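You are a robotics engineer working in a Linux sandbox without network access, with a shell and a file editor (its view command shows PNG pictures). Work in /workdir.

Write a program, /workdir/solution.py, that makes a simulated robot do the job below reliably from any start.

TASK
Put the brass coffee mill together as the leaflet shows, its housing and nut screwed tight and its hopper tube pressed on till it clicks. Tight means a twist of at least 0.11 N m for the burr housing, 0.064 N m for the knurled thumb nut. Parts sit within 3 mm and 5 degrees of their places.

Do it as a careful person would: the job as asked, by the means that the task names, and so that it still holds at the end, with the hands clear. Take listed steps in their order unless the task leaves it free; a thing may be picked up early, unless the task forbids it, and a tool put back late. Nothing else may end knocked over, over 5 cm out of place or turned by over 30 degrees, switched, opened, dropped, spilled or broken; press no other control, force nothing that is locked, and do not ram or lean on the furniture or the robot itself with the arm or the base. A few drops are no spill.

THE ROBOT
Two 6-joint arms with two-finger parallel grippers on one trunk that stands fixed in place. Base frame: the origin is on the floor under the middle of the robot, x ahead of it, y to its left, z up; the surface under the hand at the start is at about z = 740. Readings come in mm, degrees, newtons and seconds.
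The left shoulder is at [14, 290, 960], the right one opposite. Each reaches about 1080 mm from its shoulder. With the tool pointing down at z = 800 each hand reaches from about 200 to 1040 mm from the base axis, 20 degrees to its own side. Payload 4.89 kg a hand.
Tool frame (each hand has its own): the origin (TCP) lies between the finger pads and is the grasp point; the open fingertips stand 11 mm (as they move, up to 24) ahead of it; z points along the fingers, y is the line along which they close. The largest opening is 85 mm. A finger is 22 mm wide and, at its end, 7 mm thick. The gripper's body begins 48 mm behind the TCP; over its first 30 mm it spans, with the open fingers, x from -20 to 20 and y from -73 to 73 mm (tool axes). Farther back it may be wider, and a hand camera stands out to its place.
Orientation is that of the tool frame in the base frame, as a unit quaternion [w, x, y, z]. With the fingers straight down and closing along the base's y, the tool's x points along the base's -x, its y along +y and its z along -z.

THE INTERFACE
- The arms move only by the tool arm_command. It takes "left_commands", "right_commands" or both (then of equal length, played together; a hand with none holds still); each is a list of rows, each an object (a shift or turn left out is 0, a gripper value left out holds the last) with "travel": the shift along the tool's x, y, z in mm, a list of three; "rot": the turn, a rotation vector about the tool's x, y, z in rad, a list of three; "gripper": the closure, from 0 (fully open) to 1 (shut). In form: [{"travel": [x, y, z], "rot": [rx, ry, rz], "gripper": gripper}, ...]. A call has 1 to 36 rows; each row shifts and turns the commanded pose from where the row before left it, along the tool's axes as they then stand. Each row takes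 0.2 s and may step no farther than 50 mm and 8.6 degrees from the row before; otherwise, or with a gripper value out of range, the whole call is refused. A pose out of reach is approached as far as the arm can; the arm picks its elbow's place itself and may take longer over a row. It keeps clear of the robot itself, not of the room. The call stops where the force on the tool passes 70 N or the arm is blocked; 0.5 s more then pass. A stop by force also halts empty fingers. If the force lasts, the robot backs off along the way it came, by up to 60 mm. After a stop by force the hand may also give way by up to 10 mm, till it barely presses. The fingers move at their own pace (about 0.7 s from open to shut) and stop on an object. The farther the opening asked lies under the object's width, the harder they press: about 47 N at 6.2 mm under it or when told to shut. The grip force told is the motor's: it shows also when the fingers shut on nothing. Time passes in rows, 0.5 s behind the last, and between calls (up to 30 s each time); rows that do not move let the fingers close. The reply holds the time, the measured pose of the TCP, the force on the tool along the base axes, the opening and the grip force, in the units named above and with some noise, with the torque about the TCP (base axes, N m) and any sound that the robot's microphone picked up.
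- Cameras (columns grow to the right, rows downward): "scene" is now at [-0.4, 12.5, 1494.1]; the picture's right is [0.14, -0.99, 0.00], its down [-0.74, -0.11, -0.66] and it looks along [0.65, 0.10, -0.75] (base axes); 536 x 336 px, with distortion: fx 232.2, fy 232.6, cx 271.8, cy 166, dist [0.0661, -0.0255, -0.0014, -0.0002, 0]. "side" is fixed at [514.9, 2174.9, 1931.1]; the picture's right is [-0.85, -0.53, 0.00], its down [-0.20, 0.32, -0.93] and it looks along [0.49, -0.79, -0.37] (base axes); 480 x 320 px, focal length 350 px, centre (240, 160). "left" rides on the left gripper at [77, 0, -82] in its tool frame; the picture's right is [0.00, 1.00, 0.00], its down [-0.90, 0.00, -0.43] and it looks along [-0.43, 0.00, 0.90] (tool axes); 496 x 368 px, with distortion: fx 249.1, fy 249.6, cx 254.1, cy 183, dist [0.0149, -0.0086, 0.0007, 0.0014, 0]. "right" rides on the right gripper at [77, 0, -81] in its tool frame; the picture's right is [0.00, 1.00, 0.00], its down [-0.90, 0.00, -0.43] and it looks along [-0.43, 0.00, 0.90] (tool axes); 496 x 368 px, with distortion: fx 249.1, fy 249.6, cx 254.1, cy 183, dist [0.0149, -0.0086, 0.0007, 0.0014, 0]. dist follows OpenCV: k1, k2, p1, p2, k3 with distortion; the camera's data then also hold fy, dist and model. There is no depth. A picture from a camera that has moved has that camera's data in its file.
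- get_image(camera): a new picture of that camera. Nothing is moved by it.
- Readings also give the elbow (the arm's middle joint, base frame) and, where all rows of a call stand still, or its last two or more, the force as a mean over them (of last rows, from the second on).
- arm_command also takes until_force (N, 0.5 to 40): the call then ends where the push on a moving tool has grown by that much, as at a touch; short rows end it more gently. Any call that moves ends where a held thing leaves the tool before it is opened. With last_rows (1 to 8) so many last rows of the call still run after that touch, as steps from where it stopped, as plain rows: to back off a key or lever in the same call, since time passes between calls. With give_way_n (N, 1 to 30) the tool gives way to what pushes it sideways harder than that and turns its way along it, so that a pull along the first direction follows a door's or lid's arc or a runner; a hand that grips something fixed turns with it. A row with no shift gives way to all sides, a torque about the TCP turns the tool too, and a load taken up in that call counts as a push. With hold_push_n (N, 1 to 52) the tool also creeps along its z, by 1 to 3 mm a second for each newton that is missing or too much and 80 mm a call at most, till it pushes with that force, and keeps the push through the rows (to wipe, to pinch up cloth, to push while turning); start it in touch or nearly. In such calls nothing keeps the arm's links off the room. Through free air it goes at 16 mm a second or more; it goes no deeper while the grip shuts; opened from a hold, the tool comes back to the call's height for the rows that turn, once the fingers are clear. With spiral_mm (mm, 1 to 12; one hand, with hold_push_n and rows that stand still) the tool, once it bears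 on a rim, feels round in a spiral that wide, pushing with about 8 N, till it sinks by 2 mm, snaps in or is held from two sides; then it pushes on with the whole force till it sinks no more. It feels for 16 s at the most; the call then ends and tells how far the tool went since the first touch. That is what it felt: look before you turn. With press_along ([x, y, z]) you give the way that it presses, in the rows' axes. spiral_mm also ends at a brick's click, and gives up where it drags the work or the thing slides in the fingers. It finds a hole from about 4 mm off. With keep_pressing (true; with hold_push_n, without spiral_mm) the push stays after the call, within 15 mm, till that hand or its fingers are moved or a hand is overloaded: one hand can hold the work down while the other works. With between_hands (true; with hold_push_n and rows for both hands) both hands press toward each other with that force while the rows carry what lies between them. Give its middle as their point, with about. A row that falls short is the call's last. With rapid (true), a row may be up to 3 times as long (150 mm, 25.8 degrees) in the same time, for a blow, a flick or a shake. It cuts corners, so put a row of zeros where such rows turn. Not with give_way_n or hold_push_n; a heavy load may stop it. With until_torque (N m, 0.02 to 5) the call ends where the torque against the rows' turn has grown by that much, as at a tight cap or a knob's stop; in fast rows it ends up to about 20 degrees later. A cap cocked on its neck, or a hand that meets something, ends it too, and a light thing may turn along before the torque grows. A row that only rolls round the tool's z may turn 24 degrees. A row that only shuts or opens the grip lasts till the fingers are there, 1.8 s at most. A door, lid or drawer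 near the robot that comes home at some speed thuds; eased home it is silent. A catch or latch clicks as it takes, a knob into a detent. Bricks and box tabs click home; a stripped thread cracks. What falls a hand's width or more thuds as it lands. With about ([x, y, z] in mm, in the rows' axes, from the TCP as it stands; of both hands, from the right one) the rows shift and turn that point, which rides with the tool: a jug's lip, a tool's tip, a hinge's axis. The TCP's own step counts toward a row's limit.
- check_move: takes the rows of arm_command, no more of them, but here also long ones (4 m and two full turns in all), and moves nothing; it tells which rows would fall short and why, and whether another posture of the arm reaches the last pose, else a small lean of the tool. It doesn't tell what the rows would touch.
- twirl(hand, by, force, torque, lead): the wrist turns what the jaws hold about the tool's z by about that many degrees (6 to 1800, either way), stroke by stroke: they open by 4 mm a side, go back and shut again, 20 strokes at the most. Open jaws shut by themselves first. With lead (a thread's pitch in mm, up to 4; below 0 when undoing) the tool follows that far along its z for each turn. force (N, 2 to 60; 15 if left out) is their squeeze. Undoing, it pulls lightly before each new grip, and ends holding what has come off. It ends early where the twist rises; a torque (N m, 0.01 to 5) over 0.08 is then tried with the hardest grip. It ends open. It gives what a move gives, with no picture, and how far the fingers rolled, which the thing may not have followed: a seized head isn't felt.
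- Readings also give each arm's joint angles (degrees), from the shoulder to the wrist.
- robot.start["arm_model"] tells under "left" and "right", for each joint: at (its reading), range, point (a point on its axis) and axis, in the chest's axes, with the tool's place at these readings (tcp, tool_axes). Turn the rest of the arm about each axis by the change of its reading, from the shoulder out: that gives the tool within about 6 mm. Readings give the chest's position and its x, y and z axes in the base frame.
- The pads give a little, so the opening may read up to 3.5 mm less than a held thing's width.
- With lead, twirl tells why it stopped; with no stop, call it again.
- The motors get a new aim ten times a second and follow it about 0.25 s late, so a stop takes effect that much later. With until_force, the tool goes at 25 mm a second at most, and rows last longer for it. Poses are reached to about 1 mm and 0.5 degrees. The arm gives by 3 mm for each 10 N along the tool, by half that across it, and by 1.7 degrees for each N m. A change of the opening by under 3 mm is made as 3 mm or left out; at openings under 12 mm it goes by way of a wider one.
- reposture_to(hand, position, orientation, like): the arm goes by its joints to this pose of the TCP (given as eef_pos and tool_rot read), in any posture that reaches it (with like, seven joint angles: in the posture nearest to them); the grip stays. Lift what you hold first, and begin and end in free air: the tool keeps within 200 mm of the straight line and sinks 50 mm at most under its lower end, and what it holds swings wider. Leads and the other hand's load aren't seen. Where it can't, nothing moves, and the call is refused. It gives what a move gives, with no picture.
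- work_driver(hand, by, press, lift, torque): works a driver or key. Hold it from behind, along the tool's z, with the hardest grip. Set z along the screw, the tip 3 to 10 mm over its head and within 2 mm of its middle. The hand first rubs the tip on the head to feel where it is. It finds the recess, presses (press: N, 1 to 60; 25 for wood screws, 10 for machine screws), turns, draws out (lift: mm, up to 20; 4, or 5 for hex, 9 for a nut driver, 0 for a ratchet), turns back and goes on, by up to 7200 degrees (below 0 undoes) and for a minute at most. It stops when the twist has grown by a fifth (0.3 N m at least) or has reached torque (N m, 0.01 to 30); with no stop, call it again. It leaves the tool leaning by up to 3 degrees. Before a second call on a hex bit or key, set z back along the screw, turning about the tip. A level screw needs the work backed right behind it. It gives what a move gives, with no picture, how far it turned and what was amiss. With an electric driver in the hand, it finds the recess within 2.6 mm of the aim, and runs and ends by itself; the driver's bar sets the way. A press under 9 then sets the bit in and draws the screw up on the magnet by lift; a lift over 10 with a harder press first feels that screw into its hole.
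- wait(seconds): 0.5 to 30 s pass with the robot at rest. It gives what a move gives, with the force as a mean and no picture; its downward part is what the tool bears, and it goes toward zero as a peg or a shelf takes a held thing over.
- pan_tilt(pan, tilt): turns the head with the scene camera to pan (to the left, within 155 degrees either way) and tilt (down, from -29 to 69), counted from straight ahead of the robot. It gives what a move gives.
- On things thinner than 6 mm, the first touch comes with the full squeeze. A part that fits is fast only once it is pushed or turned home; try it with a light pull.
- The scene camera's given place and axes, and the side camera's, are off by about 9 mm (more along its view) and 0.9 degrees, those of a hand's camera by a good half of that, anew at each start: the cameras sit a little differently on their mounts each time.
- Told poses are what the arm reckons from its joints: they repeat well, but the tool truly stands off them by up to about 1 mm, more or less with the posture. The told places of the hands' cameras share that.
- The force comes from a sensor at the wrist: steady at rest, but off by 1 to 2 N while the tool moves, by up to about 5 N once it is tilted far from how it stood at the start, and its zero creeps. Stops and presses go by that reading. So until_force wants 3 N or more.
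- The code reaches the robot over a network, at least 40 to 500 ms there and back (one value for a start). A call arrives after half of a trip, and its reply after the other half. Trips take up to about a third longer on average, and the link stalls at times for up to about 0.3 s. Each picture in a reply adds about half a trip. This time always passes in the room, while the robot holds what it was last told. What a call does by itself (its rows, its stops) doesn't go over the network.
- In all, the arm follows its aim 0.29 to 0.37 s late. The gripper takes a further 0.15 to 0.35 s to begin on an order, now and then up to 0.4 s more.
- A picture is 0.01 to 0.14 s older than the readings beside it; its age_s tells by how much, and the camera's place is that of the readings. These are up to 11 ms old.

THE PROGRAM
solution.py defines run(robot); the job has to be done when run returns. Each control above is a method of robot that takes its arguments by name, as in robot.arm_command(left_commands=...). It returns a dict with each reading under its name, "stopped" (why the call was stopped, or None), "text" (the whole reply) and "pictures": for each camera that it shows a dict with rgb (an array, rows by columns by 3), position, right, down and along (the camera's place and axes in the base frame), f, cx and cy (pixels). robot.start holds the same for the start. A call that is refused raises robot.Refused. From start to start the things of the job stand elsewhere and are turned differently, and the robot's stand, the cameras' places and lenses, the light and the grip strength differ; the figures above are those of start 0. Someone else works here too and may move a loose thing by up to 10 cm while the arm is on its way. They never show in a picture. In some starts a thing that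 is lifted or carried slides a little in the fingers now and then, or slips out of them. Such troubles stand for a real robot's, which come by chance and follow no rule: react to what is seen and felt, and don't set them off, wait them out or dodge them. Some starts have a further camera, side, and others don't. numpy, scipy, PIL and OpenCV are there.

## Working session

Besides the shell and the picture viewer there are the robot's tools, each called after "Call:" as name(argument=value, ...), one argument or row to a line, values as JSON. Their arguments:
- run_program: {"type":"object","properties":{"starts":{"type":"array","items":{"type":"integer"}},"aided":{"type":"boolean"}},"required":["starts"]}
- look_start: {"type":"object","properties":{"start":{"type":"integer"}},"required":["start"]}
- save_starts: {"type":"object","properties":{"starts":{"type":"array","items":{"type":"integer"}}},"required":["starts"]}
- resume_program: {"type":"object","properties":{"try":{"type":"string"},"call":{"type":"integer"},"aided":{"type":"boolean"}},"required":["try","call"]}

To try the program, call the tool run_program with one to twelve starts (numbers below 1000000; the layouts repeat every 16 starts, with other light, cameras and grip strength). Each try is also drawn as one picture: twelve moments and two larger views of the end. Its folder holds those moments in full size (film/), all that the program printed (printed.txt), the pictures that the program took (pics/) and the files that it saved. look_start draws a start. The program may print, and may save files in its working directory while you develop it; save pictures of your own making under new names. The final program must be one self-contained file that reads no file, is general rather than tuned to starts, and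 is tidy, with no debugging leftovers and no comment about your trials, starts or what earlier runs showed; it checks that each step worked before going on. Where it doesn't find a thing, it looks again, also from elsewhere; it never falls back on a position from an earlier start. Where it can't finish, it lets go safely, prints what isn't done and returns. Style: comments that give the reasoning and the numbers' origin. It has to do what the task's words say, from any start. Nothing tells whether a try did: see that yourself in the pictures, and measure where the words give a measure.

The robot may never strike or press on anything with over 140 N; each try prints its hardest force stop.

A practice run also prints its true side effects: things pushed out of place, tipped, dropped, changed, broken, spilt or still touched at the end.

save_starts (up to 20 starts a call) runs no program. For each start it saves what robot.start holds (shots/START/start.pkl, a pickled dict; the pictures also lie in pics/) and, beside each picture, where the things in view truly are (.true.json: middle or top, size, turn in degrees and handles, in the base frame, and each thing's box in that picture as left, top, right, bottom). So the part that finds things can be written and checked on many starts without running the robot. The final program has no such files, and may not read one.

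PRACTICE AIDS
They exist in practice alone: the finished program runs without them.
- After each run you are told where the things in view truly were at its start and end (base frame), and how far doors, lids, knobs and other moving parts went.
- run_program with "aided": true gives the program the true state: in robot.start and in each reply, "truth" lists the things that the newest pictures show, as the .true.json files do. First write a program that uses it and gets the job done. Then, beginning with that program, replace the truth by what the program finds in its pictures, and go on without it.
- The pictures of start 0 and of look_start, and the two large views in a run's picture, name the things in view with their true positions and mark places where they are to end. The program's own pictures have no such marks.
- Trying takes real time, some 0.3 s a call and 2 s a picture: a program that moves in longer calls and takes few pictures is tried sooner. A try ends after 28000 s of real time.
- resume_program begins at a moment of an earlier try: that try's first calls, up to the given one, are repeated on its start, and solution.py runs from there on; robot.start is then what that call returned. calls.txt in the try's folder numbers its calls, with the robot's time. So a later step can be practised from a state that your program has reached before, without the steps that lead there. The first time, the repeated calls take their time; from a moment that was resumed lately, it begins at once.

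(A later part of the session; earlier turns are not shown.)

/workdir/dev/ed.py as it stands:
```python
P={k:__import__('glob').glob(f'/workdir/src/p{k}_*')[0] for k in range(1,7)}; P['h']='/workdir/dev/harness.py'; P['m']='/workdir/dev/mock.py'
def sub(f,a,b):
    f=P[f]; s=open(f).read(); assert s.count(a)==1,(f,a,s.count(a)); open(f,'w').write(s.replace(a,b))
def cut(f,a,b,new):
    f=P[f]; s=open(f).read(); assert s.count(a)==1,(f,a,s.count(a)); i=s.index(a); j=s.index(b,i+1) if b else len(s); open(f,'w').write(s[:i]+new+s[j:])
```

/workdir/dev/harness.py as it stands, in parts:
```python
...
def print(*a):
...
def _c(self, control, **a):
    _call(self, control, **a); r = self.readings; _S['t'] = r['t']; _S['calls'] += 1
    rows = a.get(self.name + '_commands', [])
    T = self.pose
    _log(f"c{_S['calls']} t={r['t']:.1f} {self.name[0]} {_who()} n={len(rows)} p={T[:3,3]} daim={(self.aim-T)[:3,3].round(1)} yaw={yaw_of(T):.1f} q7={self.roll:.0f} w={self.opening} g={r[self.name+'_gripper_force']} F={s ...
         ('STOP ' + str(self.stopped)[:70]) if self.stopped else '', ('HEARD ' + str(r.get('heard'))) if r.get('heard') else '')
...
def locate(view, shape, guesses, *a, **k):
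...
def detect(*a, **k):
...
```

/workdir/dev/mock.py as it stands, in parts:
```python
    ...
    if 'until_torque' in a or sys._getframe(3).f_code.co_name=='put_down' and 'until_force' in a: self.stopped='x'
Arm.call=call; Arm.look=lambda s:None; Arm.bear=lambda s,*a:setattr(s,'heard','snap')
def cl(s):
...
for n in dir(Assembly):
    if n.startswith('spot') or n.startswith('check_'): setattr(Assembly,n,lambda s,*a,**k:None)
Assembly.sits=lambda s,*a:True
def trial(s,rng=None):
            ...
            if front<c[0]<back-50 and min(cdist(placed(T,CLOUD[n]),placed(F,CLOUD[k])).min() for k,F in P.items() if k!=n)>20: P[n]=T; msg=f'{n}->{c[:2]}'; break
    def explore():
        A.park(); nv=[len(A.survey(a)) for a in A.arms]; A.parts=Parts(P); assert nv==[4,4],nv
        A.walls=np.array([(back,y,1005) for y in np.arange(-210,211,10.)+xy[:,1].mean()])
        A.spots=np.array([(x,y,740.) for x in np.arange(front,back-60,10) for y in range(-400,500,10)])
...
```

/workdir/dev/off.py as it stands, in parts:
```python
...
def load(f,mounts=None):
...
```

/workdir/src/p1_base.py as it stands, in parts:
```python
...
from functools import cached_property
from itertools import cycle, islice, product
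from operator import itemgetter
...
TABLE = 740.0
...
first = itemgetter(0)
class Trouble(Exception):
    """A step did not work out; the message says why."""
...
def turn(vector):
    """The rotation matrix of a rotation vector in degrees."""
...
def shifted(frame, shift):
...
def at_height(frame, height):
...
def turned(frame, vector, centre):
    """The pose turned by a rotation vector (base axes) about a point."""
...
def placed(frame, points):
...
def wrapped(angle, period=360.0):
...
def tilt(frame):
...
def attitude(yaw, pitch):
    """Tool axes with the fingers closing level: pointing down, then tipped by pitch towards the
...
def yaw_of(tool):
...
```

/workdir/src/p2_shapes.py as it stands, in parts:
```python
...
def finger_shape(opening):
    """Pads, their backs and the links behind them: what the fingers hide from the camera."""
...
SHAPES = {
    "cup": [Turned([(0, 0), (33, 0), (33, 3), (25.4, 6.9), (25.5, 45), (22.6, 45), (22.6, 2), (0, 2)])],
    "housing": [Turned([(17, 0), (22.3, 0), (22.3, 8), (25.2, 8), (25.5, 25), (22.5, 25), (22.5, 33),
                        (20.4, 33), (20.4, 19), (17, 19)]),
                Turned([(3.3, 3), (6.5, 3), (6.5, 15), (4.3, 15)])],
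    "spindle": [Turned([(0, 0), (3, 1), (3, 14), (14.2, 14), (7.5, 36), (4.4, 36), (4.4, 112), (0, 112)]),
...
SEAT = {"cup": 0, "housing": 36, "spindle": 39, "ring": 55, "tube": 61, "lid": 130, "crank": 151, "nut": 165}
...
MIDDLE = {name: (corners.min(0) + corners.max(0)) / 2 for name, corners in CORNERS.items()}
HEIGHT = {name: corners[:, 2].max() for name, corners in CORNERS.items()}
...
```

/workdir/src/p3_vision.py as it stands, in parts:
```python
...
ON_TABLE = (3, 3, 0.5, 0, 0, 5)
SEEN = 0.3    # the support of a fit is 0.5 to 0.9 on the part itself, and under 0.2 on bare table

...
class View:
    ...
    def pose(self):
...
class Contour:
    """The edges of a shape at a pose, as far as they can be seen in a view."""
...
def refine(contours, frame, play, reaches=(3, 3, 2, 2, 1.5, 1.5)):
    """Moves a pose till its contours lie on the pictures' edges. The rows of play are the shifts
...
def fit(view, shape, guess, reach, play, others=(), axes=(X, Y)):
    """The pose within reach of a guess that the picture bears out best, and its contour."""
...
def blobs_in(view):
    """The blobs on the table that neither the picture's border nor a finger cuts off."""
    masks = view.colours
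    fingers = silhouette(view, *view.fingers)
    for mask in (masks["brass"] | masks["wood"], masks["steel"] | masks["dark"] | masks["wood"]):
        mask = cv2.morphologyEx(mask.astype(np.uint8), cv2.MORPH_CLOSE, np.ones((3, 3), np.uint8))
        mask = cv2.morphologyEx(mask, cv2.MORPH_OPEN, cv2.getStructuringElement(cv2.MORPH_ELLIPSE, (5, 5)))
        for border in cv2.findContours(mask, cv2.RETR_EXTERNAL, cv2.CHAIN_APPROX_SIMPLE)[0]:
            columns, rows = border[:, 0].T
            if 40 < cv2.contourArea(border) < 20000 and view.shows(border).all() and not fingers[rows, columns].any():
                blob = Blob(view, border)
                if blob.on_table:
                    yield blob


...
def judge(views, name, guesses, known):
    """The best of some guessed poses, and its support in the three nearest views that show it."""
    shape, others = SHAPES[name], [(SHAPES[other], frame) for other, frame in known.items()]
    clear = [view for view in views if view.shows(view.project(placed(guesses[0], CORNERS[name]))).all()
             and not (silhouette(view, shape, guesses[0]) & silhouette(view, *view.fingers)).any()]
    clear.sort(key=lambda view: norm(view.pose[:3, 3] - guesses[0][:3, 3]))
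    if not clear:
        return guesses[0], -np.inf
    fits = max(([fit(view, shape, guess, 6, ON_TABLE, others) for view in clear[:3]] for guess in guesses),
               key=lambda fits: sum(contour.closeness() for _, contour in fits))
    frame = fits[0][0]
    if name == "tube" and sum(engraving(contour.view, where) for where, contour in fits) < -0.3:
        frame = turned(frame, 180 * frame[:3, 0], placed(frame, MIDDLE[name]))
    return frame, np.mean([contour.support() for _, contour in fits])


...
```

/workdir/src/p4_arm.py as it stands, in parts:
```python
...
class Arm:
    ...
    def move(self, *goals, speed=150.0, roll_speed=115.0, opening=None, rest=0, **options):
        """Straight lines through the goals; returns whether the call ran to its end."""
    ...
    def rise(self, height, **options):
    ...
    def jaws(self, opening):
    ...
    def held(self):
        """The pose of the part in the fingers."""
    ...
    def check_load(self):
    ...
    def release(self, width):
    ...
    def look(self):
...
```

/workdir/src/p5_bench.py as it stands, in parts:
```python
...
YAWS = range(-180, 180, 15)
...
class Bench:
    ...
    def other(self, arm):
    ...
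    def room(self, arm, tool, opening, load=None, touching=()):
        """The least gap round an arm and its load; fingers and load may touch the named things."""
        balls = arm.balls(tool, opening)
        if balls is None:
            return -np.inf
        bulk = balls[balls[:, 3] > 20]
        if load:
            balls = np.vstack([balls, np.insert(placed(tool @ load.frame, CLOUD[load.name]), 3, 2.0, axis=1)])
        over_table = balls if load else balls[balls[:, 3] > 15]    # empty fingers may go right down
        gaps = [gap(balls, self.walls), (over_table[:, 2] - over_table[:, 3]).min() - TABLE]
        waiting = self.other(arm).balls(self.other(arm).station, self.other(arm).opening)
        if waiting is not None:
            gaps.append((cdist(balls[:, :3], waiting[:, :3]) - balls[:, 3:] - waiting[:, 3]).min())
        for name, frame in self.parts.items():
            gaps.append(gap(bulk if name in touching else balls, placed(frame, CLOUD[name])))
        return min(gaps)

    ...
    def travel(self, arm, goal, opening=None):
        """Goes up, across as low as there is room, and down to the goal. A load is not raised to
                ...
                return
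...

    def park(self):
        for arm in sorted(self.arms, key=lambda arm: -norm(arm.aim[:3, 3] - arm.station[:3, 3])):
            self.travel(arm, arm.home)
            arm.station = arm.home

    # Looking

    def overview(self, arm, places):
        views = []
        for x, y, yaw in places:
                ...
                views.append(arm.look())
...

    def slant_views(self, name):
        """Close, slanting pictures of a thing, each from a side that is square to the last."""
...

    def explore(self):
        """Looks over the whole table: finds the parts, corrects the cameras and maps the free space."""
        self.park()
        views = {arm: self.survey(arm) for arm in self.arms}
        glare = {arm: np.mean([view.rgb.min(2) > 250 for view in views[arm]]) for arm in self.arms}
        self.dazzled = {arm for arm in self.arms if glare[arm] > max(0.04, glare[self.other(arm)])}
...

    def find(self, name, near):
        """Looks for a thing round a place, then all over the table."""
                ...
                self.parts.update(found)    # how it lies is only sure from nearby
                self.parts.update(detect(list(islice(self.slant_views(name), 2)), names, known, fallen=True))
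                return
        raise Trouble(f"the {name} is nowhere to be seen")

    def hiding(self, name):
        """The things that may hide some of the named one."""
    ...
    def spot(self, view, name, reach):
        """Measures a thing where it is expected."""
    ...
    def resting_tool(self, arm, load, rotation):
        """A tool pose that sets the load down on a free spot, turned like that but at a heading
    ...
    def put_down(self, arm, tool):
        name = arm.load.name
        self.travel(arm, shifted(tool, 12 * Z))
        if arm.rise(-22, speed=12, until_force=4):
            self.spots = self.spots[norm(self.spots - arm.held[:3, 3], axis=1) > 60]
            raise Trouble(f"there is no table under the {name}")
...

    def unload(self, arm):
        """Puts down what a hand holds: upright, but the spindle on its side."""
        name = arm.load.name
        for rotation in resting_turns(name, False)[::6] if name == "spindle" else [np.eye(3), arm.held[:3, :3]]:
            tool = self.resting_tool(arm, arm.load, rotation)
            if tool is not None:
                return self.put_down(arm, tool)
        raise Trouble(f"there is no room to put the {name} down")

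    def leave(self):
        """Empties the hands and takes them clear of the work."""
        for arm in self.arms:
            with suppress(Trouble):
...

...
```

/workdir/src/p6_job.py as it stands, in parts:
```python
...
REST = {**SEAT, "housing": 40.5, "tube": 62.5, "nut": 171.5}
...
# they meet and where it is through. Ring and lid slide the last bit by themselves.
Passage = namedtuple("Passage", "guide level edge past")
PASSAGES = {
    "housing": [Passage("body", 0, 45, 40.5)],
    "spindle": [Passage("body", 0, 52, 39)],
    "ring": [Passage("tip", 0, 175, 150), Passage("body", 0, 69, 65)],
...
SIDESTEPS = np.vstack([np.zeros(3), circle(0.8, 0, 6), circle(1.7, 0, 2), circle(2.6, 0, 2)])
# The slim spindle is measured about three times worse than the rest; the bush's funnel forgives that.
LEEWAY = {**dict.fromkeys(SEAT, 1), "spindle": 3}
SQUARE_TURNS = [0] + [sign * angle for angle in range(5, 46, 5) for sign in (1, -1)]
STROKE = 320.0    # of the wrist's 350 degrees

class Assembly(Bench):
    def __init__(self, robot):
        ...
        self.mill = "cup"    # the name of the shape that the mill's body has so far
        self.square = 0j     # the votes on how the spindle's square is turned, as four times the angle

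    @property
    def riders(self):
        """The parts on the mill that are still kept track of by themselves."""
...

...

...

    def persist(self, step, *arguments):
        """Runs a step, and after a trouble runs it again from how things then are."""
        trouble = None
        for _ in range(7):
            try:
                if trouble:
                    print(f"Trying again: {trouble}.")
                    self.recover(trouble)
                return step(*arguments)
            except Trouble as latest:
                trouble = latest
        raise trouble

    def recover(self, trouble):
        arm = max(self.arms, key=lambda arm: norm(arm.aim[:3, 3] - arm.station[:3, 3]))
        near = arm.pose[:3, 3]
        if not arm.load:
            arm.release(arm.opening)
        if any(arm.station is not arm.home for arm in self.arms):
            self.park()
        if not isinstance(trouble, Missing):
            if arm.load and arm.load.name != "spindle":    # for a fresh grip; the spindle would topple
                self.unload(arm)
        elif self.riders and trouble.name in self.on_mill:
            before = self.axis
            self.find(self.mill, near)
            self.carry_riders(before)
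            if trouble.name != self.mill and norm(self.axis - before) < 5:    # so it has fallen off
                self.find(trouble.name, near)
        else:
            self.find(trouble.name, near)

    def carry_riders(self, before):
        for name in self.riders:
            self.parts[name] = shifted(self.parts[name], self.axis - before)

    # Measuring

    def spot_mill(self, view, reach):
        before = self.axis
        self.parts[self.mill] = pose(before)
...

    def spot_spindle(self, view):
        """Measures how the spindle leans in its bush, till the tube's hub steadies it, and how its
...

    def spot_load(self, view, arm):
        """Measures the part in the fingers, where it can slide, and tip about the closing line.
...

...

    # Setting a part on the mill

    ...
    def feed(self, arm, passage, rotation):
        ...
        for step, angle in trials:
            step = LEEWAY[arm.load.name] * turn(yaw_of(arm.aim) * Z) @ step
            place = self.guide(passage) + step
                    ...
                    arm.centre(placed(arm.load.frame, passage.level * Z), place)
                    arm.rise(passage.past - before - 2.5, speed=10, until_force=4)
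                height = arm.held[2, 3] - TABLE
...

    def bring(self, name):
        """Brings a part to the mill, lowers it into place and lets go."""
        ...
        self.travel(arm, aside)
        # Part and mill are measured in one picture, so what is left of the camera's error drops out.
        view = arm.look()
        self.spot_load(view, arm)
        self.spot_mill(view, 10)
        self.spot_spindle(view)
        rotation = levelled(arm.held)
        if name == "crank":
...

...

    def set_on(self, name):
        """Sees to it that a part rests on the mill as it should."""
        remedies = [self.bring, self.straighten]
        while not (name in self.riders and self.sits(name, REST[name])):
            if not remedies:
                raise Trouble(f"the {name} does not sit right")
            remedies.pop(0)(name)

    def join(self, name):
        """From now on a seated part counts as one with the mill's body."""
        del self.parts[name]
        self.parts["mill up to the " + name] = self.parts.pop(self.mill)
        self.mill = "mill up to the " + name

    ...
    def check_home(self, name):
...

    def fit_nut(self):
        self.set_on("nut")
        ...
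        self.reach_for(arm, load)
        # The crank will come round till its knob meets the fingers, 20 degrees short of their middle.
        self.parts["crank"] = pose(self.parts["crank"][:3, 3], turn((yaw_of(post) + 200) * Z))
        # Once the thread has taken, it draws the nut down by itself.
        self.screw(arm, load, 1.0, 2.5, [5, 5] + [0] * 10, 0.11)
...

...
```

View /tmp/m.png

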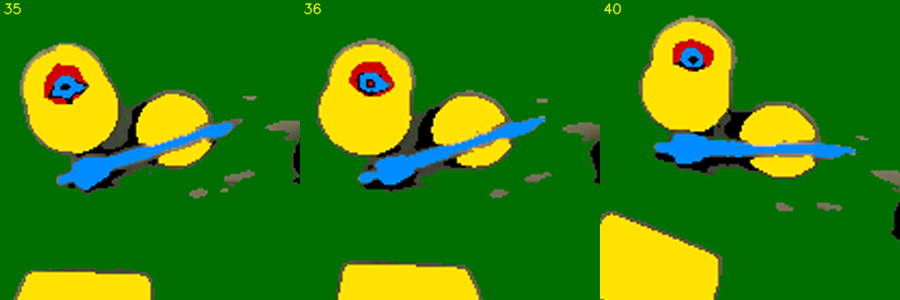

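```bash
cd /workdir && cp -r src /tmp/src_032 && python3 - <<'E'
exec(open('dev/ed.py').read())
sub(1,"from itertools import cycle, islice, product","from itertools import cycle, product")
sub(3,"SEEN = 0.3    # the support of a fit is 0.5 to 0.9 on the part itself, and under 0.2 on bare table","SEEN = 0.36    # a fit's support is 0.5 to 0.9 on the part itself, 0.1 on bare table, 0.3 amid other parts")
sub(3,"fit(view, shape, guess, 6, ON_TABLE, others)","fit(view, shape, guess, 10, ON_TABLE, others)")
sub(3,'''    for mask in (masks["brass"] | masks["wood"], masks["steel"] | masks["dark"] | masks["wood"]):
        mask = cv2.morphologyEx(mask.astype(np.uint8), cv2.MORPH_CLOSE, np.ones((3, 3), np.uint8))
        mask = cv2.morphologyEx(mask, cv2.MORPH_OPEN, cv2.getStructuringElement(cv2.MORPH_ELLIPSE, (5, 5)))
''','''    # What is thinner than 5 pixels is a seam of the table, unless it is bright steel: the spindle's shaft.
    for stuffs, least in (("brass", "wood"), 5), (("steel", "dark", "wood"), 5), (("steel",), 2):
        mask = np.any([masks[stuff] for stuff in stuffs], 0).astype(np.uint8)
        mask = cv2.morphologyEx(mask, cv2.MORPH_CLOSE, np.ones((3, 3), np.uint8))
        mask = cv2.morphologyEx(mask, cv2.MORPH_OPEN, cv2.getStructuringElement(cv2.MORPH_ELLIPSE, (least, least)))
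''')
cut(4,"    @property\n    def twist","    @property\n    def roll","")
sub('h',"Tz={self.twist}","Tz={r[self.name+'_torque'][2]}")
sub(5,"CLOUD[load.name]), 3, 2.0, axis=1)","CLOUD[load.name]), 3, 5.0, axis=1)")
cut(5,"    def slant_views","    def explore",'''    def side_views(self, point, count, distance=190, yaws=YAWS):
        """Pictures of a point from the side, each from a heading well away from the last."""
        sight = np.array([77 - 0.2 * distance, 0, distance - 82])    # amid what the fingers leave clear
        views = []
        for _ in range(count):
            tools = [pose(point, attitude(yaw, 40)) @ pose(-sight) for yaw in yaws]
            merit, arm, tool = max(((self.merit(arm, [tool], arm.opening), arm, tool)
                                    for arm in self.arms if not arm.load for tool in tools), key=first)
            if merit:
                self.travel(arm, tool)
                views.append(arm.look())
                yaws = [yaw for yaw in YAWS if abs(wrapped(yaw - yaw_of(tool), 180)) > 50]
        if not views:
            raise Trouble("no hand can get a look from the side")
        return views

''')
sub(5,'''                self.parts.update(detect(list(islice(self.slant_views(name), 2)), names, known, fallen=True))
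''','''                views = self.side_views(placed(found[name], MIDDLE[name]), 2)
                self.parts.update(detect(views, names, known, fallen=True))
''')
sub(5,'''        self.travel(arm, shifted(tool, 12 * Z))
        if arm.rise(-22, speed=12, until_force=4):
''','''        self.travel(arm, shifted(tool, 40 * Z))    # it may have slid that far down in the fingers
        if arm.rise(-50, speed=15, until_force=4):
''')
cut(5,"    def unload","    def leave",'''    def unload(self, arm):
        """Puts down what a hand holds: upright, but the spindle on its side."""
        name, rotations = arm.load.name, [np.eye(3), arm.held[:3, :3]]
        if name == "spindle":
            rotations = [max((attitude(0, pitch) @ arm.load.frame[:3, :3] for pitch in (-45, 45)), key=tilt)]
        for rotation in rotations:
            tool = self.resting_tool(arm, arm.load, rotation)
            if tool is not None:
                return self.put_down(arm, tool)
        raise Trouble(f"there is no room to put the {name} down")

''')
# job
sub(6,'''Passage = namedtuple("Passage", "guide level edge past")''','''# A push of 4 N does not tip a part in the fingers; the spindle needs more, so that the funnel of
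# its bush can shift the mill under it.
Passage = namedtuple("Passage", "guide level edge past push", defaults=[4])''')
sub(6,'Passage("body", 0, 52, 39)','Passage("body", 0, 52, 39, 10)')
cut(6,"# The slim spindle is measured","SQUARE_TURNS","")
sub(6,"STROKE = 320.0",'''# How far a part in the fingers is searched for: slid down (mm) and tipped (degrees). Seen along its
# axis, only a wide part shows its height, and only a long one its tilt.
SLIPS = {"housing": (21, 0), "spindle": (56, 24), "ring": (14, 0), "tube": (28, 9), "lid": (14, 0),
         "crank": (0, 0), "nut": (0, 0)}
KNOB_ANGLE = 16    # between the crank and the middle of two shut fingers that touch its knob
STROKE = 320.0''')
sub(6,"step = LEEWAY[arm.load.name] * turn(","step = turn(")
sub(6,"speed=10, until_force=4)","speed=10, until_force=passage.push)")
sub(6,'''as four times the angle
''','''as four times the angle
        self.remedies = cycle([self.straighten, self.bring])    # for a part that sits askew
''')
cut(6,"    def persist","    def spot_spindle",'''    def persist(self, step, *arguments):
        """Runs a step, and after a trouble runs it again from how things then are."""
        troubles = []
        while len(troubles) < 9:
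            try:
                if troubles:
                    print(f"Trying again: {troubles[-1]}.")
                    self.recover(troubles[-1], list(map(str, troubles)).count(str(troubles[-1])) > 1)
                return step(*arguments)
            except Trouble as trouble:
                troubles.append(trouble)
        raise troubles[-1]

    def recover(self, trouble, recurring):
        near = max(self.arms, key=lambda arm: norm(arm.aim[:3, 3] - arm.home[:3, 3])).pose[:3, 3]
        for arm in self.arms:
            if not arm.load:
                arm.release(arm.opening)
        if any(arm.station is not arm.home for arm in self.arms):
            self.park()
        if not isinstance(trouble, Missing):
            for arm in self.arms:    # a fresh grip; that is a last resort for the spindle, which cannot stand
                if arm.load and (recurring or arm.load.name != "spindle"):
                    self.unload(arm)
        elif trouble.name not in self.riders:    # set_on looks after those
            self.find(trouble.name, near)
            self.centre_riders()

    def centre_riders(self):
        for name in self.riders:
            self.parts[name] = shifted(self.parts[name], (self.axis - self.parts[name][:3, 3]) * [1, 1, 0])

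    # Measuring

    def spot_mill(self, view):
        self.parts[self.mill] = pose(self.axis)
        self.spot(view, self.mill, 10)
        self.centre_riders()
        return self.axis

''')
cut(6,"    def spot_load","    # Setting a part on the mill",'''    def spot_load(self, arm, views):
        """Measures the part in the fingers, where it can slide, and tip about the closing line."""
        name, across = arm.load.name, arm.pose[:3, 1]
        slide, tip = SLIPS[name]
        ahead, up = np.cross(across, Z), bool(slide) * Z
        play = np.block([[np.array([2 * ahead, 0.5 * across, up]), np.zeros((3, 3))], [np.zeros(3), across]])
        fingers = [(finger_shape(arm.opening), arm.pose)]
        guesses = [turned(shifted(arm.held, -drop * Z), angle * across, arm.pose[:3, 3])
                   for drop in range(0, slide + 1, 7) for angle in np.unique(np.linspace(-tip, tip, 13))]
        frame, support = locate(views[0], SHAPES[name], guesses, 5, play, fingers, axes=(ahead, up))
        sunk = arm.held[2, 3] - frame[2, 3]
        if support < SEEN or (sunk > 8 and name != "spindle"):
            raise Trouble(f"the {name} has moved in the fingers")
        if len(views) > 1:
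            frame = refine([Contour(view, SHAPES[name], frame, fingers) for view in views], frame, (2, 2, 1, 1, 1, 0))
        elif sunk < 1.5:    # that is within the error of a single picture
            frame = shifted(frame, sunk * Z)
        arm.load = arm.load._replace(frame=inv(arm.pose) @ frame)

    def views_of_load(self, arm):
        """Pictures that show the part in the fingers beside the mill. The spindle's top hides its
        pin from the hand that holds it, so the other hand looks, first along the closing line."""
        if arm.load.name != "spindle":
            return [arm.look()]
        arm.station = arm.aim
        yaws = [yaw for yaw in YAWS if abs(wrapped(yaw - yaw_of(arm.aim), 180)) > 50]
        views = self.side_views((self.axis + placed(arm.held, HEIGHT["spindle"] * Z)) / 2, 2, 240, yaws)
        arm.station = arm.home
        arm.check_load()
        return views

    def sits(self, name, height):
        """Whether a look from the side shows a part on the mill to be down at that height."""
        view, = self.side_views(self.axis + (height + HEIGHT[name] / 2 - 10) * Z, 1)
        self.spot_mill(view)
        frame = at_height(self.parts[name], TABLE + height)
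        lifts = np.arange(SEAT[name] - height - 3, 15, 0.5)
        # The first two solids leave out the crank's knob, which sags.
        support = Contour(view, SHAPES[name][:2], frame, self.hiding(name)).support(np.outer(lifts, Z))
        lift = lifts[support.argmax()] if support.max() > SEEN else np.nan
        slack = 6 if name == "spindle" else 2.5    # the spindle's lean looks like a lift
        self.parts[name] = shifted(frame, lift * Z) if abs(lift) > slack else frame
        return lift <= slack

''')
sub(6,'''        view = arm.look()
        self.spot_load(view, arm)
        self.spot_mill(view, 10)
        self.spot_spindle(view)
''','''        views = self.views_of_load(arm)
        for view, axis in [(view, self.spot_mill(view)) for view in views]:
            view.told = shifted(view.told, self.axis - axis)
        self.spot_load(arm, views)
        self.spot_spindle(views[0])
''')
sub(6,"are measured in one picture, so what","are measured in the same pictures, so what")
sub(6,"self.spot_load(view, arm)","self.spot_load(arm, [view])")
cut(6,"    def set_on","    def join",'''    def set_on(self, name):
        """Sees to it that a part rests on the mill as it should."""
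        if name not in self.riders:
            self.bring(name)
        if not self.sits(name, REST[name]):
            with suppress(Trouble):
                self.find(name, self.axis)    # it may have fallen off
            if name in self.riders:
                next(self.remedies)(name)
            raise Trouble(f"the {name} did not sit right")

''')
sub(6,'''        # The crank will come round till its knob meets the fingers, 20 degrees short of their middle.
        self.parts["crank"] = pose(self.parts["crank"][:3, 3], turn((yaw_of(post) + 200) * Z))
''','''        # The crank will come round till its knob meets the fingers.
        self.parts["crank"] = pose(self.parts["crank"][:3, 3], turn((yaw_of(post) + 180 + KNOB_ANGLE) * Z))
''')
sub(6,'''        self.park()
        self.check_home("nut")
''','''        self.centre_crank(arm, load, helper)
        self.park()
        self.check_home("nut")
''')
sub(6,"    def fit_nut(self):",'''    def centre_crank(self, arm, load, helper):
        """Tightening leaves the crank 5 degrees askew, at the end of its play on the square. While
        one hand holds the nut, the other closes round the knob where that belongs."""
        fork = turned(helper.aim, (KNOB_ANGLE - 5) * Z, self.axis)
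        if self.merit(helper, [fork, shifted(fork, 45 * Z)], 45, None, ["crank"]):
            arm.jaws(load.width - 2.5)
            helper.rise(45)
            helper.move(shifted(fork, 45 * Z), opening=45)
            if helper.move(fork, speed=25, until_force=5):
                helper.jaws(20)    # the knob is 19 thick
                helper.jaws(45)
            arm.release(load.width)

    def fit_nut(self):''')
sub('m',"setattr(Assembly,n,lambda s,*a,**k:None)","setattr(Assembly,n,lambda s,*a,**k:s.parts.get(s.mill,np.eye(4))[:3,3])")
sub('m',"Arm.look=lambda s:None","Arm.look=lambda s:type('V',(),{'told':np.eye(4)})")
sub('m'," or n.startswith('check_')","")
sub('m',"Assembly.sits=lambda s,*a:True","Assembly.sits=lambda s,n,h:s.side_views(s.axis+(h+HEIGHT[n]/2-10)*Z,1)\n_v=Assembly.views_of_load\ndef _w(s,a):\n    V=_v(s,a)\n    if a.load.name=='spindle' and len(V)<2: print('    one view only')\n    return V\nAssembly.views_of_load=_w")
E
cat /tmp/mk3.txt | cut -c1-150; (python3 dev/mock.py 0 > /tmp/mk0.txt 2>&1 &) ; python3 dev/d1.py 032_start4 spindle 35,36 | sed 's/np.float64//g' | tail -1; sed -n 1,30p dev/m5.py; sleep 100; cat /tmp/mk0.txt
```

```text
{'spindle': array([614.69, -48.05, 749.44])}
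# detection test on saved survey views: m5.py glob...
exec(open('/workdir/dev/off.py').read())
import time
names=list(SEAT)+['block']
_j=judge; LOG=[]
def judge(views,name,g,k):
    r=_j(views,name,g,k); LOG.append((name,placed(r[0],MIDDLE[name]),sys._getframe(1).f_locals.get('cover'),r[1],len(g))); return r
for d in sorted(sum((glob.glob('/workdir/runs/'+a) for a in sys.argv[1:]),[])):
    M={'left':np.eye(4),'right':np.eye(4)}
    V=[load(f,M) for f in sorted(glob.glob(d+'/v*survey.pkl')+glob.glob(d+'/v00[1-8]*overview.pkl'))]
    tr={}; [tr.update(v.truth) for v in V]; tr['block']=shifted(tr['spindle'],-5*Z)
    for a in M: calibrate_roughly([v for v in V if v.arm==a])
    t1=time.time(); LOG.clear()
    F=detect([v for v in V if (v.rgb.min(2)>250).mean()<.04],names,{}); t2=time.time()
    o=[]
    for n in names:
        ok=[(c+s,c,s) for m,p,c,s,_ in LOG if m==n and norm(p-placed(tr[n],MIDDLE[n]))<20] or [(0,0,0)]
        bad=[(c+s,c,s) for m,p,c,s,_ in LOG if m==n and norm(p-placed(tr[n],MIDDLE[n]))>20] or [(0,0,0)]
        e=norm(F[n][:3,3]-tr[n][:3,3]) if n in F else 999
        if n=='tube' and n in F: e=norm(placed(F[n],MIDDLE[n])-placed(tr[n],MIDDLE[n]))
        o.append('%s%s %.0f+%.0f/%.0f'%(n[:3],' BAD%.0f'%e if e>8 else '',100*max(ok)[1],100*max(ok)[2],100*max(bad)[0]))
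    print(d.split('/')[-1],*o,f'{t2-t1:.1f}s')
Traceback (most recent call last):
  File "/workdir/dev/mock.py", line 58, in <module>
    for k in range(max(1,int(sys.argv[1]))): trial(s,np.random.default_rng(s*100+k) if int(sys.argv[1]) else None)
                                             ~~~~~^^^^^^^^^^^^^^^^^^^^^^^^^^^^^^^^^^^^^^^^^^^^^^^^^^^^^^^^^^^^^^^^
  File "/workdir/dev/mock.py", line 51, in trial
    for st in A.steps(): st[1](*st[2:])
                         ~~~~~^^^^^^^^^
  File "/workdir/src/p6_job.py", line 274, in set_on
    self.bring(name)
    ~~~~~~~~~~^^^^^^
  File "/workdir/src/p6_job.py", line 239, in bring
    self.travel(arm, pose([*self.guide(PASSAGES[name][0])[:2], self.top() + 10], rotation) @ inv(arm.load.frame))
    ~~~~~~~~~~~^^^^^^^^^^^^^^^^^^^^^^^^^^^^^^^^^^^^^^^^^^^^^^^^^^^^^^^^^^^^^^^^^^^^^^^^^^^^^^^^^^^^^^^^^^^^^^^^^^
  File "/workdir/src/p5_bench.py", line 126, in travel
    self.travel(other, other.station)
    ~~~~~~~~~~~^^^^^^^^^^^^^^^^^^^^^^
  File "/workdir/src/p5_bench.py", line 126, in travel
    self.travel(other, other.station)
    ~~~~~~~~~~~^^^^^^^^^^^^^^^^^^^^^^
  File "/workdir/src/p5_bench.py", line 126, in travel
    self.travel(other, other.station)
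    ~~~~~~~~~~~^^^^^^^^^^^^^^^^^^^^^^
  File "/workdir/src/p5_bench.py", line 125, in travel
    if norm(other.aim[:3, 3] - other.station[:3, 3]) > 30:
       ~~~~^^^^^^^^^^^^^^^^^^^^^^^^^^^^^^^^^^^^^^^^^
RecursionError: maximum recursion depth exceeded
```

```bash
cd /workdir && python3 - <<'E'
exec(open('dev/ed.py').read())
cut(5,"    def park(self):","    # Looking",'''    def park(self):
        """Takes both arms home, first the one that is at work while the other waits."""
        waiting, working = sorted(self.arms, key=lambda arm: norm(arm.aim[:3, 3] - arm.station[:3, 3]))
        waiting.station = waiting.aim
        for arm in working, waiting:
            self.travel(arm, arm.home)
            arm.station = arm.home

''')
sub(6,'''240, yaws)
''','''240, yaws)
        self.travel(self.other(arm), self.other(arm).home)
''')
E
cat /tmp/mk3.txt | cut -c1-150; (python3 dev/mock.py 0 > /tmp/mk0.txt 2>&1 &) ; python3 dev/m5.py '032*' '026*' | grep -E "BAD|/(8[5-9]|9.|1..) " | cut -c1-200;  sleep 20; cat /tmp/mk0.txt
```

```text
026_start16 cup 98+72/102 hou 92+60/121 spi 5+55/88 rin 92+70/0 tub 91+57/131 lid 96+72/132 cra 79+71/0 nut 85+81/0 blo 90+68/0 4.2s
026_start19 cup 96+73/107 hou 94+65/119 spi 6+47/82 rin 91+69/0 tub 96+68/126 lid 97+76/143 cra 71+49/0 nut 83+70/0 blo 80+68/0 4.2s
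026_start21 cup 98+75/122 hou 95+67/118 spi 7+58/91 rin 93+71/0 tub 96+62/127 lid 95+72/154 cra 73+65/0 nut 90+81/0 blo 90+71/0 4.8s
026_start22 cup 98+78/109 hou 94+61/129 spi 7+58/91 rin 93+71/0 tub 92+67/126 lid 95+77/136 cra 76+68/0 nut 77+73/0 blo 90+72/0 4.9s
026_start25 cup 96+76/111 hou 94+61/122 spi 7+67/91 rin 94+75/0 tub 91+68/126 lid 92+77/147 cra 85+67/110 nut 80+83/0 blo 88+73/0 4.5s
026_start30 cup 90+73/104 hou 93+62/117 spi 7+51/0 rin 91+67/0 tub 91+58/122 lid 93+69/135 cra 65+57/0 nut 70+54/0 blo 86+65/0 2.3s
026_start31 cup 98+77/100 hou 95+53/116 spi 7+50/87 rin 95+70/0 tub 91+63/132 lid 97+75/135 cra 81+68/0 nut 84+67/-inf blo 93+67/0 4.3s
026_start45 cup 93+78/108 hou 88+65/121 spi 6+57/95 rin 89+76/0 tub 93+69/132 lid 95+75/165 cra 80+70/0 nut 75+75/90 blo 81+74/0 4.4s
032_start0 cup 94+73/102 hou 93+61/112 spi 6+56/92 rin 94+68/0 tub 91+62/109 lid 95+71/139 cra 77+69/0 nut 89+79/0 blo 87+69/0 5.6s
032_start10 cup 97+78/101 hou 90+56/108 spi 5+57/86 rin 92+69/0 tub 92+69/144 lid 94+73/145 cra 72+70/71 nut 81+74/0 blo 91+70/0 6.8s
032_start11 cup 96+77/97 hou 93+54/121 spi 6+54/87 rin 94+70/56 tub 91+59/112 lid 94+72/131 cra 73+64/72 nut 91+76/86 blo 94+69/0 6.2s
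032_start13 cup 97+75/115 hou 98+71/113 spi 6+54/93 rin 92+79/0 tub 94+66/130 lid 96+73/148 cra 93+77/0 nut 88+62/0 blo 91+72/0 4.1s
032_start15 cup 97+75/113 hou 88+53/124 spi 7+41/91 rin 92+75/69 tub 91+67/122 lid 97+77/145 cra 83+66/0 nut 72+63/74 blo 89+65/0 5.7s
032_start2 cup 97+79/116 hou 96+61/125 spi 8+55/92 rin 94+76/0 tub 96+64/114 lid 97+82/149 cra 76+67/0 nut 94+82/0 blo 91+73/0 5.4s
032_start3 cup 98+77/122 hou 98+73/129 spi 7+53/87 rin 93+70/60 tub 96+64/131 lid 97+78/158 cra 77+64/72 nut 80+72/0 blo 89+68/0 6.2s
032_start30 cup 90+73/103 hou 94+60/116 spi 8+47/63 rin 93+69/0 tub 91+58/122 lid 93+69/130 cra 66+58/67 nut 68+53/0 blo 85+68/0 5.6s
032_start4 cup 98+75/122 hou 95+69/124 spi 8+48/87 rin 94+69/0 tub 96+66/120 lid 97+81/160 cra 79+69/0 nut 94+75/0 blo 89+66/0 4.5s
032_start6 cup 98+79/104 hou 93+55/125 spi 6+47/89 rin 96+69/0 tub 93+61/133 lid 96+76/130 cra 78+67/78 nut 77+66/0 blo 90+68/0 6.2s
032_start7 cup 98+73/103 hou 92+63/113 spi 5+55/79 rin 94+60/0 tub 93+64/125 lid 95+72/138 cra 81+66/0 nut 92+79/0 blo 89+68/0 4.8s
0  ok [640.04 -20.04] ['cup', 'tube', 'tube'] 456s cpu 6
    one view only
1  ok [667.07  19.94] ['cup', 'tube'] 458s cpu 6
2  ok [582.95 -90.01] ['cup', 'tube', 'tube', 'crank'] 498s cpu 6
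3  ok [676.95 -89.97] ['cup', 'tube'] 439s cpu 5
    one view only
4  ok [616.94  19.97] ['cup', 'tube'] 436s cpu 6
5  ok [ 625. -144.] ['tube', 'tube'] 466s cpu 6
6  ok [647.94 -69.97] ['cup', 'tube'] 469s cpu 6
    one view only
7  ok [572.38  40.02] ['cup', 'tube'] 445s cpu 7
8  FAIL put the spindle in: there is no free way for the right arm [627. 138.] [] 107s cpu 2
    one view only
9  ok [640.95  -0.01] ['cup', 'tube'] 438s cpu 6
10  ok [567.93  39.99] ['cup', 'tube'] 437s cpu 6
11  ok [633.84  69.96] ['cup', 'tube', 'tube'] 477s cpu 6
12  ok [637.96  40.02] ['cup', 'tube', 'tube', 'crank'] 513s cpu 7
    one view only
13  ok [683.02 -79.99] ['cup', 'tube'] 447s cpu 6
14  ok [688.05  -0.03] ['cup', 'tube', 'tube'] 499s cpu 6
15  ok [614.81 -60.05] ['cup', 'tube'] 443s cpu 5
```

```bash
cd /workdir && python3 - <<'E'
exec(open('dev/ed.py').read())
cut(5,"    def side_views","        if not views:",'''    def side_views(self, point, count, distance=190):
        """Up to so many pictures of a point from the side, from headings that lie well apart."""
        sight = np.array([77 - 0.2 * distance, 0, distance - 82])    # amid what the fingers leave clear
        tools = [pose(point, attitude(yaw, 40)) @ pose(-sight) for yaw in YAWS]
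        rated = [(self.merit(arm, [tool], arm.opening), arm, tool) for arm in self.arms if not arm.load for tool in tools]
        views = []
        for merit, arm, tool in sorted(rated, key=first, reverse=True):
            if merit and len(views) < count and all(abs(tool[:3, 1] @ view.tool[:3, 1]) < 0.75 for view in views):
                with suppress(Trouble):
                    self.travel(arm, tool)
                    views.append(arm.look())
''')
cut(6,"        yaws = [yaw for yaw in YAWS if abs(wrapped(yaw - yaw_of(arm.aim)","        self.travel(self.other",'''        views = self.side_views((self.axis + placed(arm.held, HEIGHT["spindle"] * Z)) / 2, 3, 240)
''')
sub(6,'''        arm.check_load()
        return views
''','''        arm.check_load()
        return sorted(views, key=lambda view: abs(view.tool[:3, 1] @ arm.aim[:3, 1]))
''')
sub(6,"so the other hand looks, first along the closing line.","so the other hand looks; its best view of a tilt comes first.")
sub('m',"if a.load.name=='spindle' and len(V)<2: print('    one view only')","if a.load.name=='spindle': print([int(wrapped(yaw_of(v.tool)-yaw_of(a.aim),180)) for v in V],end=' ')")
sub('m',"{'told':np.eye(4)}","{'told':np.eye(4),'tool':s.pose}")
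E
(python3 dev/mock.py 0 0 1 2 3 4 5 6 7 > /tmp/mk0.txt 2>&1 &) ; python3 dev/mock.py 0 8 9 10 11 12 13 14 15; sleep 3; cat /tmp/mk0.txt
```

```text
8  FAIL put the spindle in: no hand can get a look from the side [627. 138.] [] 107s cpu 2
[-84, -39] 9  ok [640.95  -0.01] ['cup', 'tube'] 442s cpu 6
[-89, 45, -28] 10  ok [567.93  39.99] ['cup', 'tube'] 443s cpu 6
[73, 28] 11  ok [633.84  69.96] ['cup', 'tube', 'tube'] 476s cpu 7
[72, -32, 11] 12  ok [637.96  40.02] ['cup', 'tube', 'tube', 'crank'] 515s cpu 7
[-88] 13  ok [683.02 -79.99] ['cup', 'tube'] 447s cpu 6
[85, -49, 10] 14  ok [688.05  -0.03] ['cup', 'tube', 'tube'] 502s cpu 6
[-72, -28] 15  ok [614.81 -60.05] ['cup', 'tube'] 442s cpu 7
[-69, 35, -8] 0  ok [640.04 -20.04] ['cup', 'tube', 'tube'] 460s cpu 6
[79] 1  ok [667.07  19.94] ['cup', 'tube'] 458s cpu 6
[79, -56, 33] 2  ok [582.95 -90.01] ['cup', 'tube', 'tube', 'crank'] 505s cpu 7
[-54, 35, -9] 3  ok [676.95 -89.97] ['cup', 'tube'] 442s cpu 5
[83, 38] 4  ok [616.94  19.97] ['cup', 'tube'] 440s cpu 6
[-89, 31, -13] 5  ok [ 625. -144.] ['tube', 'tube'] 468s cpu 6
[-65, 39, -6] 6  ok [647.94 -69.97] ['cup', 'tube'] 474s cpu 6
[69, -65, -20] 7  ok [572.38  40.02] ['cup', 'tube'] 453s cpu 7
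```

```bash
cd /workdir && wc -l src/* && cat src/p1*
```

```text
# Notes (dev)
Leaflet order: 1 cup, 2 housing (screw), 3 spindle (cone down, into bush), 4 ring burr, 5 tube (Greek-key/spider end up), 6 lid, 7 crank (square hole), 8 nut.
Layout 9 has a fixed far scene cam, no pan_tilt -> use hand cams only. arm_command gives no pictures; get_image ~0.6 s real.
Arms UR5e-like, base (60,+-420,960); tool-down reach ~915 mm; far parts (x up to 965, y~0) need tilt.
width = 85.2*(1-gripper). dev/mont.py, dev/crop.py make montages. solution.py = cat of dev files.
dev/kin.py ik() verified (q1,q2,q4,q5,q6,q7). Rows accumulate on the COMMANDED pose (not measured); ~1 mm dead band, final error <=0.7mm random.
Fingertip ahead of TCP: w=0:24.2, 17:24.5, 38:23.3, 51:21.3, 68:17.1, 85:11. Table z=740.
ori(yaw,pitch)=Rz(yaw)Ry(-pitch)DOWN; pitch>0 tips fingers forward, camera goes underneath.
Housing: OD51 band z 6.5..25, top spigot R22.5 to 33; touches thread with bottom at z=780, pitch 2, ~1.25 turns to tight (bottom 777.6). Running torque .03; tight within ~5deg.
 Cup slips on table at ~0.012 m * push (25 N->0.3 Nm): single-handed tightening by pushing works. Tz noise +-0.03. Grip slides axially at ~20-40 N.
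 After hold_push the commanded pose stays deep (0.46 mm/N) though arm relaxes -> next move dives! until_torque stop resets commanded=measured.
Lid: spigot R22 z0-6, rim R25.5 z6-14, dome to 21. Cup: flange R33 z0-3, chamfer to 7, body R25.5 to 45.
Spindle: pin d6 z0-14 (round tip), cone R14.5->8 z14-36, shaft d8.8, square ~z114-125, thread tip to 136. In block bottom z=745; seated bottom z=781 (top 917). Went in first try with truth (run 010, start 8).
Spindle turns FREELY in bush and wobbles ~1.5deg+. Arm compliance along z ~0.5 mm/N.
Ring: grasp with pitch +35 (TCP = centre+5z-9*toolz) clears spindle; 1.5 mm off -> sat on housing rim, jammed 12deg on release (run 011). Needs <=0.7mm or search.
 (correction: in 011/012 the fingertips were level with ring bottom and so could hit the housing rim; grip ring higher.) Ring seated z 797..821. Spindle can rest leaning 3deg (run 012).
Tube truth yaw = direction of its TOP (key band) end. Replays (resume) are not exactly identical.
Tube: grasp lying with ori(yaw toward bottom end, +30), upright at pitch -60 (camera on top sees spider). Put hub over (leaning) tip, down till bottom ~824, centre, down; resistance from bottom 804; r['heard']=='snap' at ~25 N; seated 803..878 (run 014). Lying tube's truth yaw is unreliable.
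  120 src/p1_base.py
  143 src/p2_shapes.py
  428 src/p3_vision.py
  199 src/p4_arm.py
  349 src/p5_bench.py
  430 src/p6_job.py
 1669 total
"""Assembles the brass coffee mill in the order of its leaflet.

Cup, burr housing (screwed), spindle, ring burr, hopper tube (pressed till it clicks), lid,
crank, thumb nut (screwed).

All seeing is done with the two hand cameras. Colour blobs tell roughly where the parts lie;
the edges of small geometric models, fitted to close pictures, then tell exactly where a part is
on the table, in the fingers or on the mill. Every part is lowered under a force guard, and the
height at which it comes to rest tells whether it went in.

Units are mm, degrees, N and N m. A pose is a 4 x 4 matrix in the base frame. A part's own frame
has its origin in the middle of its underside and z along its axis, up as it sits in the mill.
"""
from collections import namedtuple
from contextlib import suppress
from functools import cached_property
from itertools import cycle, product
from operator import itemgetter

import cv2
import numpy as np
from numpy.linalg import inv, norm
from scipy.spatial.distance import cdist
from scipy.spatial.transform import Rotation

TABLE = 740.0
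X, Y, Z = np.eye(3)
first = itemgetter(0)


class Trouble(Exception):
    """A step did not work out; the message says why."""


class Missing(Trouble):
    """A part is not where it was thought to be, and has to be looked for."""

    def __init__(self, name, how):
        super().__init__(f"the {name} {how}")
        self.name = name


# ---------------------------------------------------------------------------------- geometry

def pose(position=(0, 0, 0), rotation=np.eye(3)):
    matrix = np.eye(4)
    matrix[:3, :3], matrix[:3, 3] = rotation, position
    return matrix


def turn(vector):
    """The rotation matrix of a rotation vector in degrees."""
    return Rotation.from_rotvec(vector, degrees=True).as_matrix()


def turn_of(rotation):
    return Rotation.from_matrix(rotation[:3, :3]).as_rotvec(degrees=True)


def shifted(frame, shift):
    return pose(shift) @ frame


def at_height(frame, height):
    return shifted(frame, (height - frame[2, 3]) * Z)


def turned(frame, vector, centre):
    """The pose turned by a rotation vector (base axes) about a point."""
    return pose(centre, turn(vector)) @ pose(-np.asarray(centre)) @ frame


def placed(frame, points):
    return np.asarray(points) @ frame[:3, :3].T + frame[:3, 3]


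def between(start, goal, share):
    rotation = start[:3, :3] @ turn(share * turn_of(inv(start) @ goal))
    return pose(start[:3, 3] + share * (goal[:3, 3] - start[:3, 3]), rotation)


def unit(vectors):
    return vectors / (norm(vectors, axis=-1, keepdims=True) + 1e-12)


def heading(vector):
    return np.degrees(np.arctan2(vector[1], vector[0]))


def direction(degrees):
    return turn(degrees * Z)[:, 0]


def wrapped(angle, period=360.0):
    return (angle + period / 2) % period - period / 2


def tilt(frame):
    return np.degrees(np.arccos(np.clip(frame[2, 2], -1, 1)))


def leaning(axis):
    """The least rotation that takes the vertical to an axis."""
    return turn(np.degrees(np.arccos(np.clip(unit(axis)[2], -1, 1))) * unit(np.cross(Z, axis)))


def levelled(frame):
    """The frame's rotation with its tilt taken out."""
    return leaning(frame[:3, 2]).T @ frame[:3, :3]


def attitude(yaw, pitch):
    """Tool axes with the fingers closing level: pointing down, then tipped by pitch towards the
    heading yaw. A negative pitch swings the camera up, over the fingertips."""
    return turn(yaw * Z) @ turn(-pitch * Y) @ np.diag([-1.0, 1.0, -1.0])


def yaw_of(tool):
    return heading(tool[:3, 1]) - 90
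```

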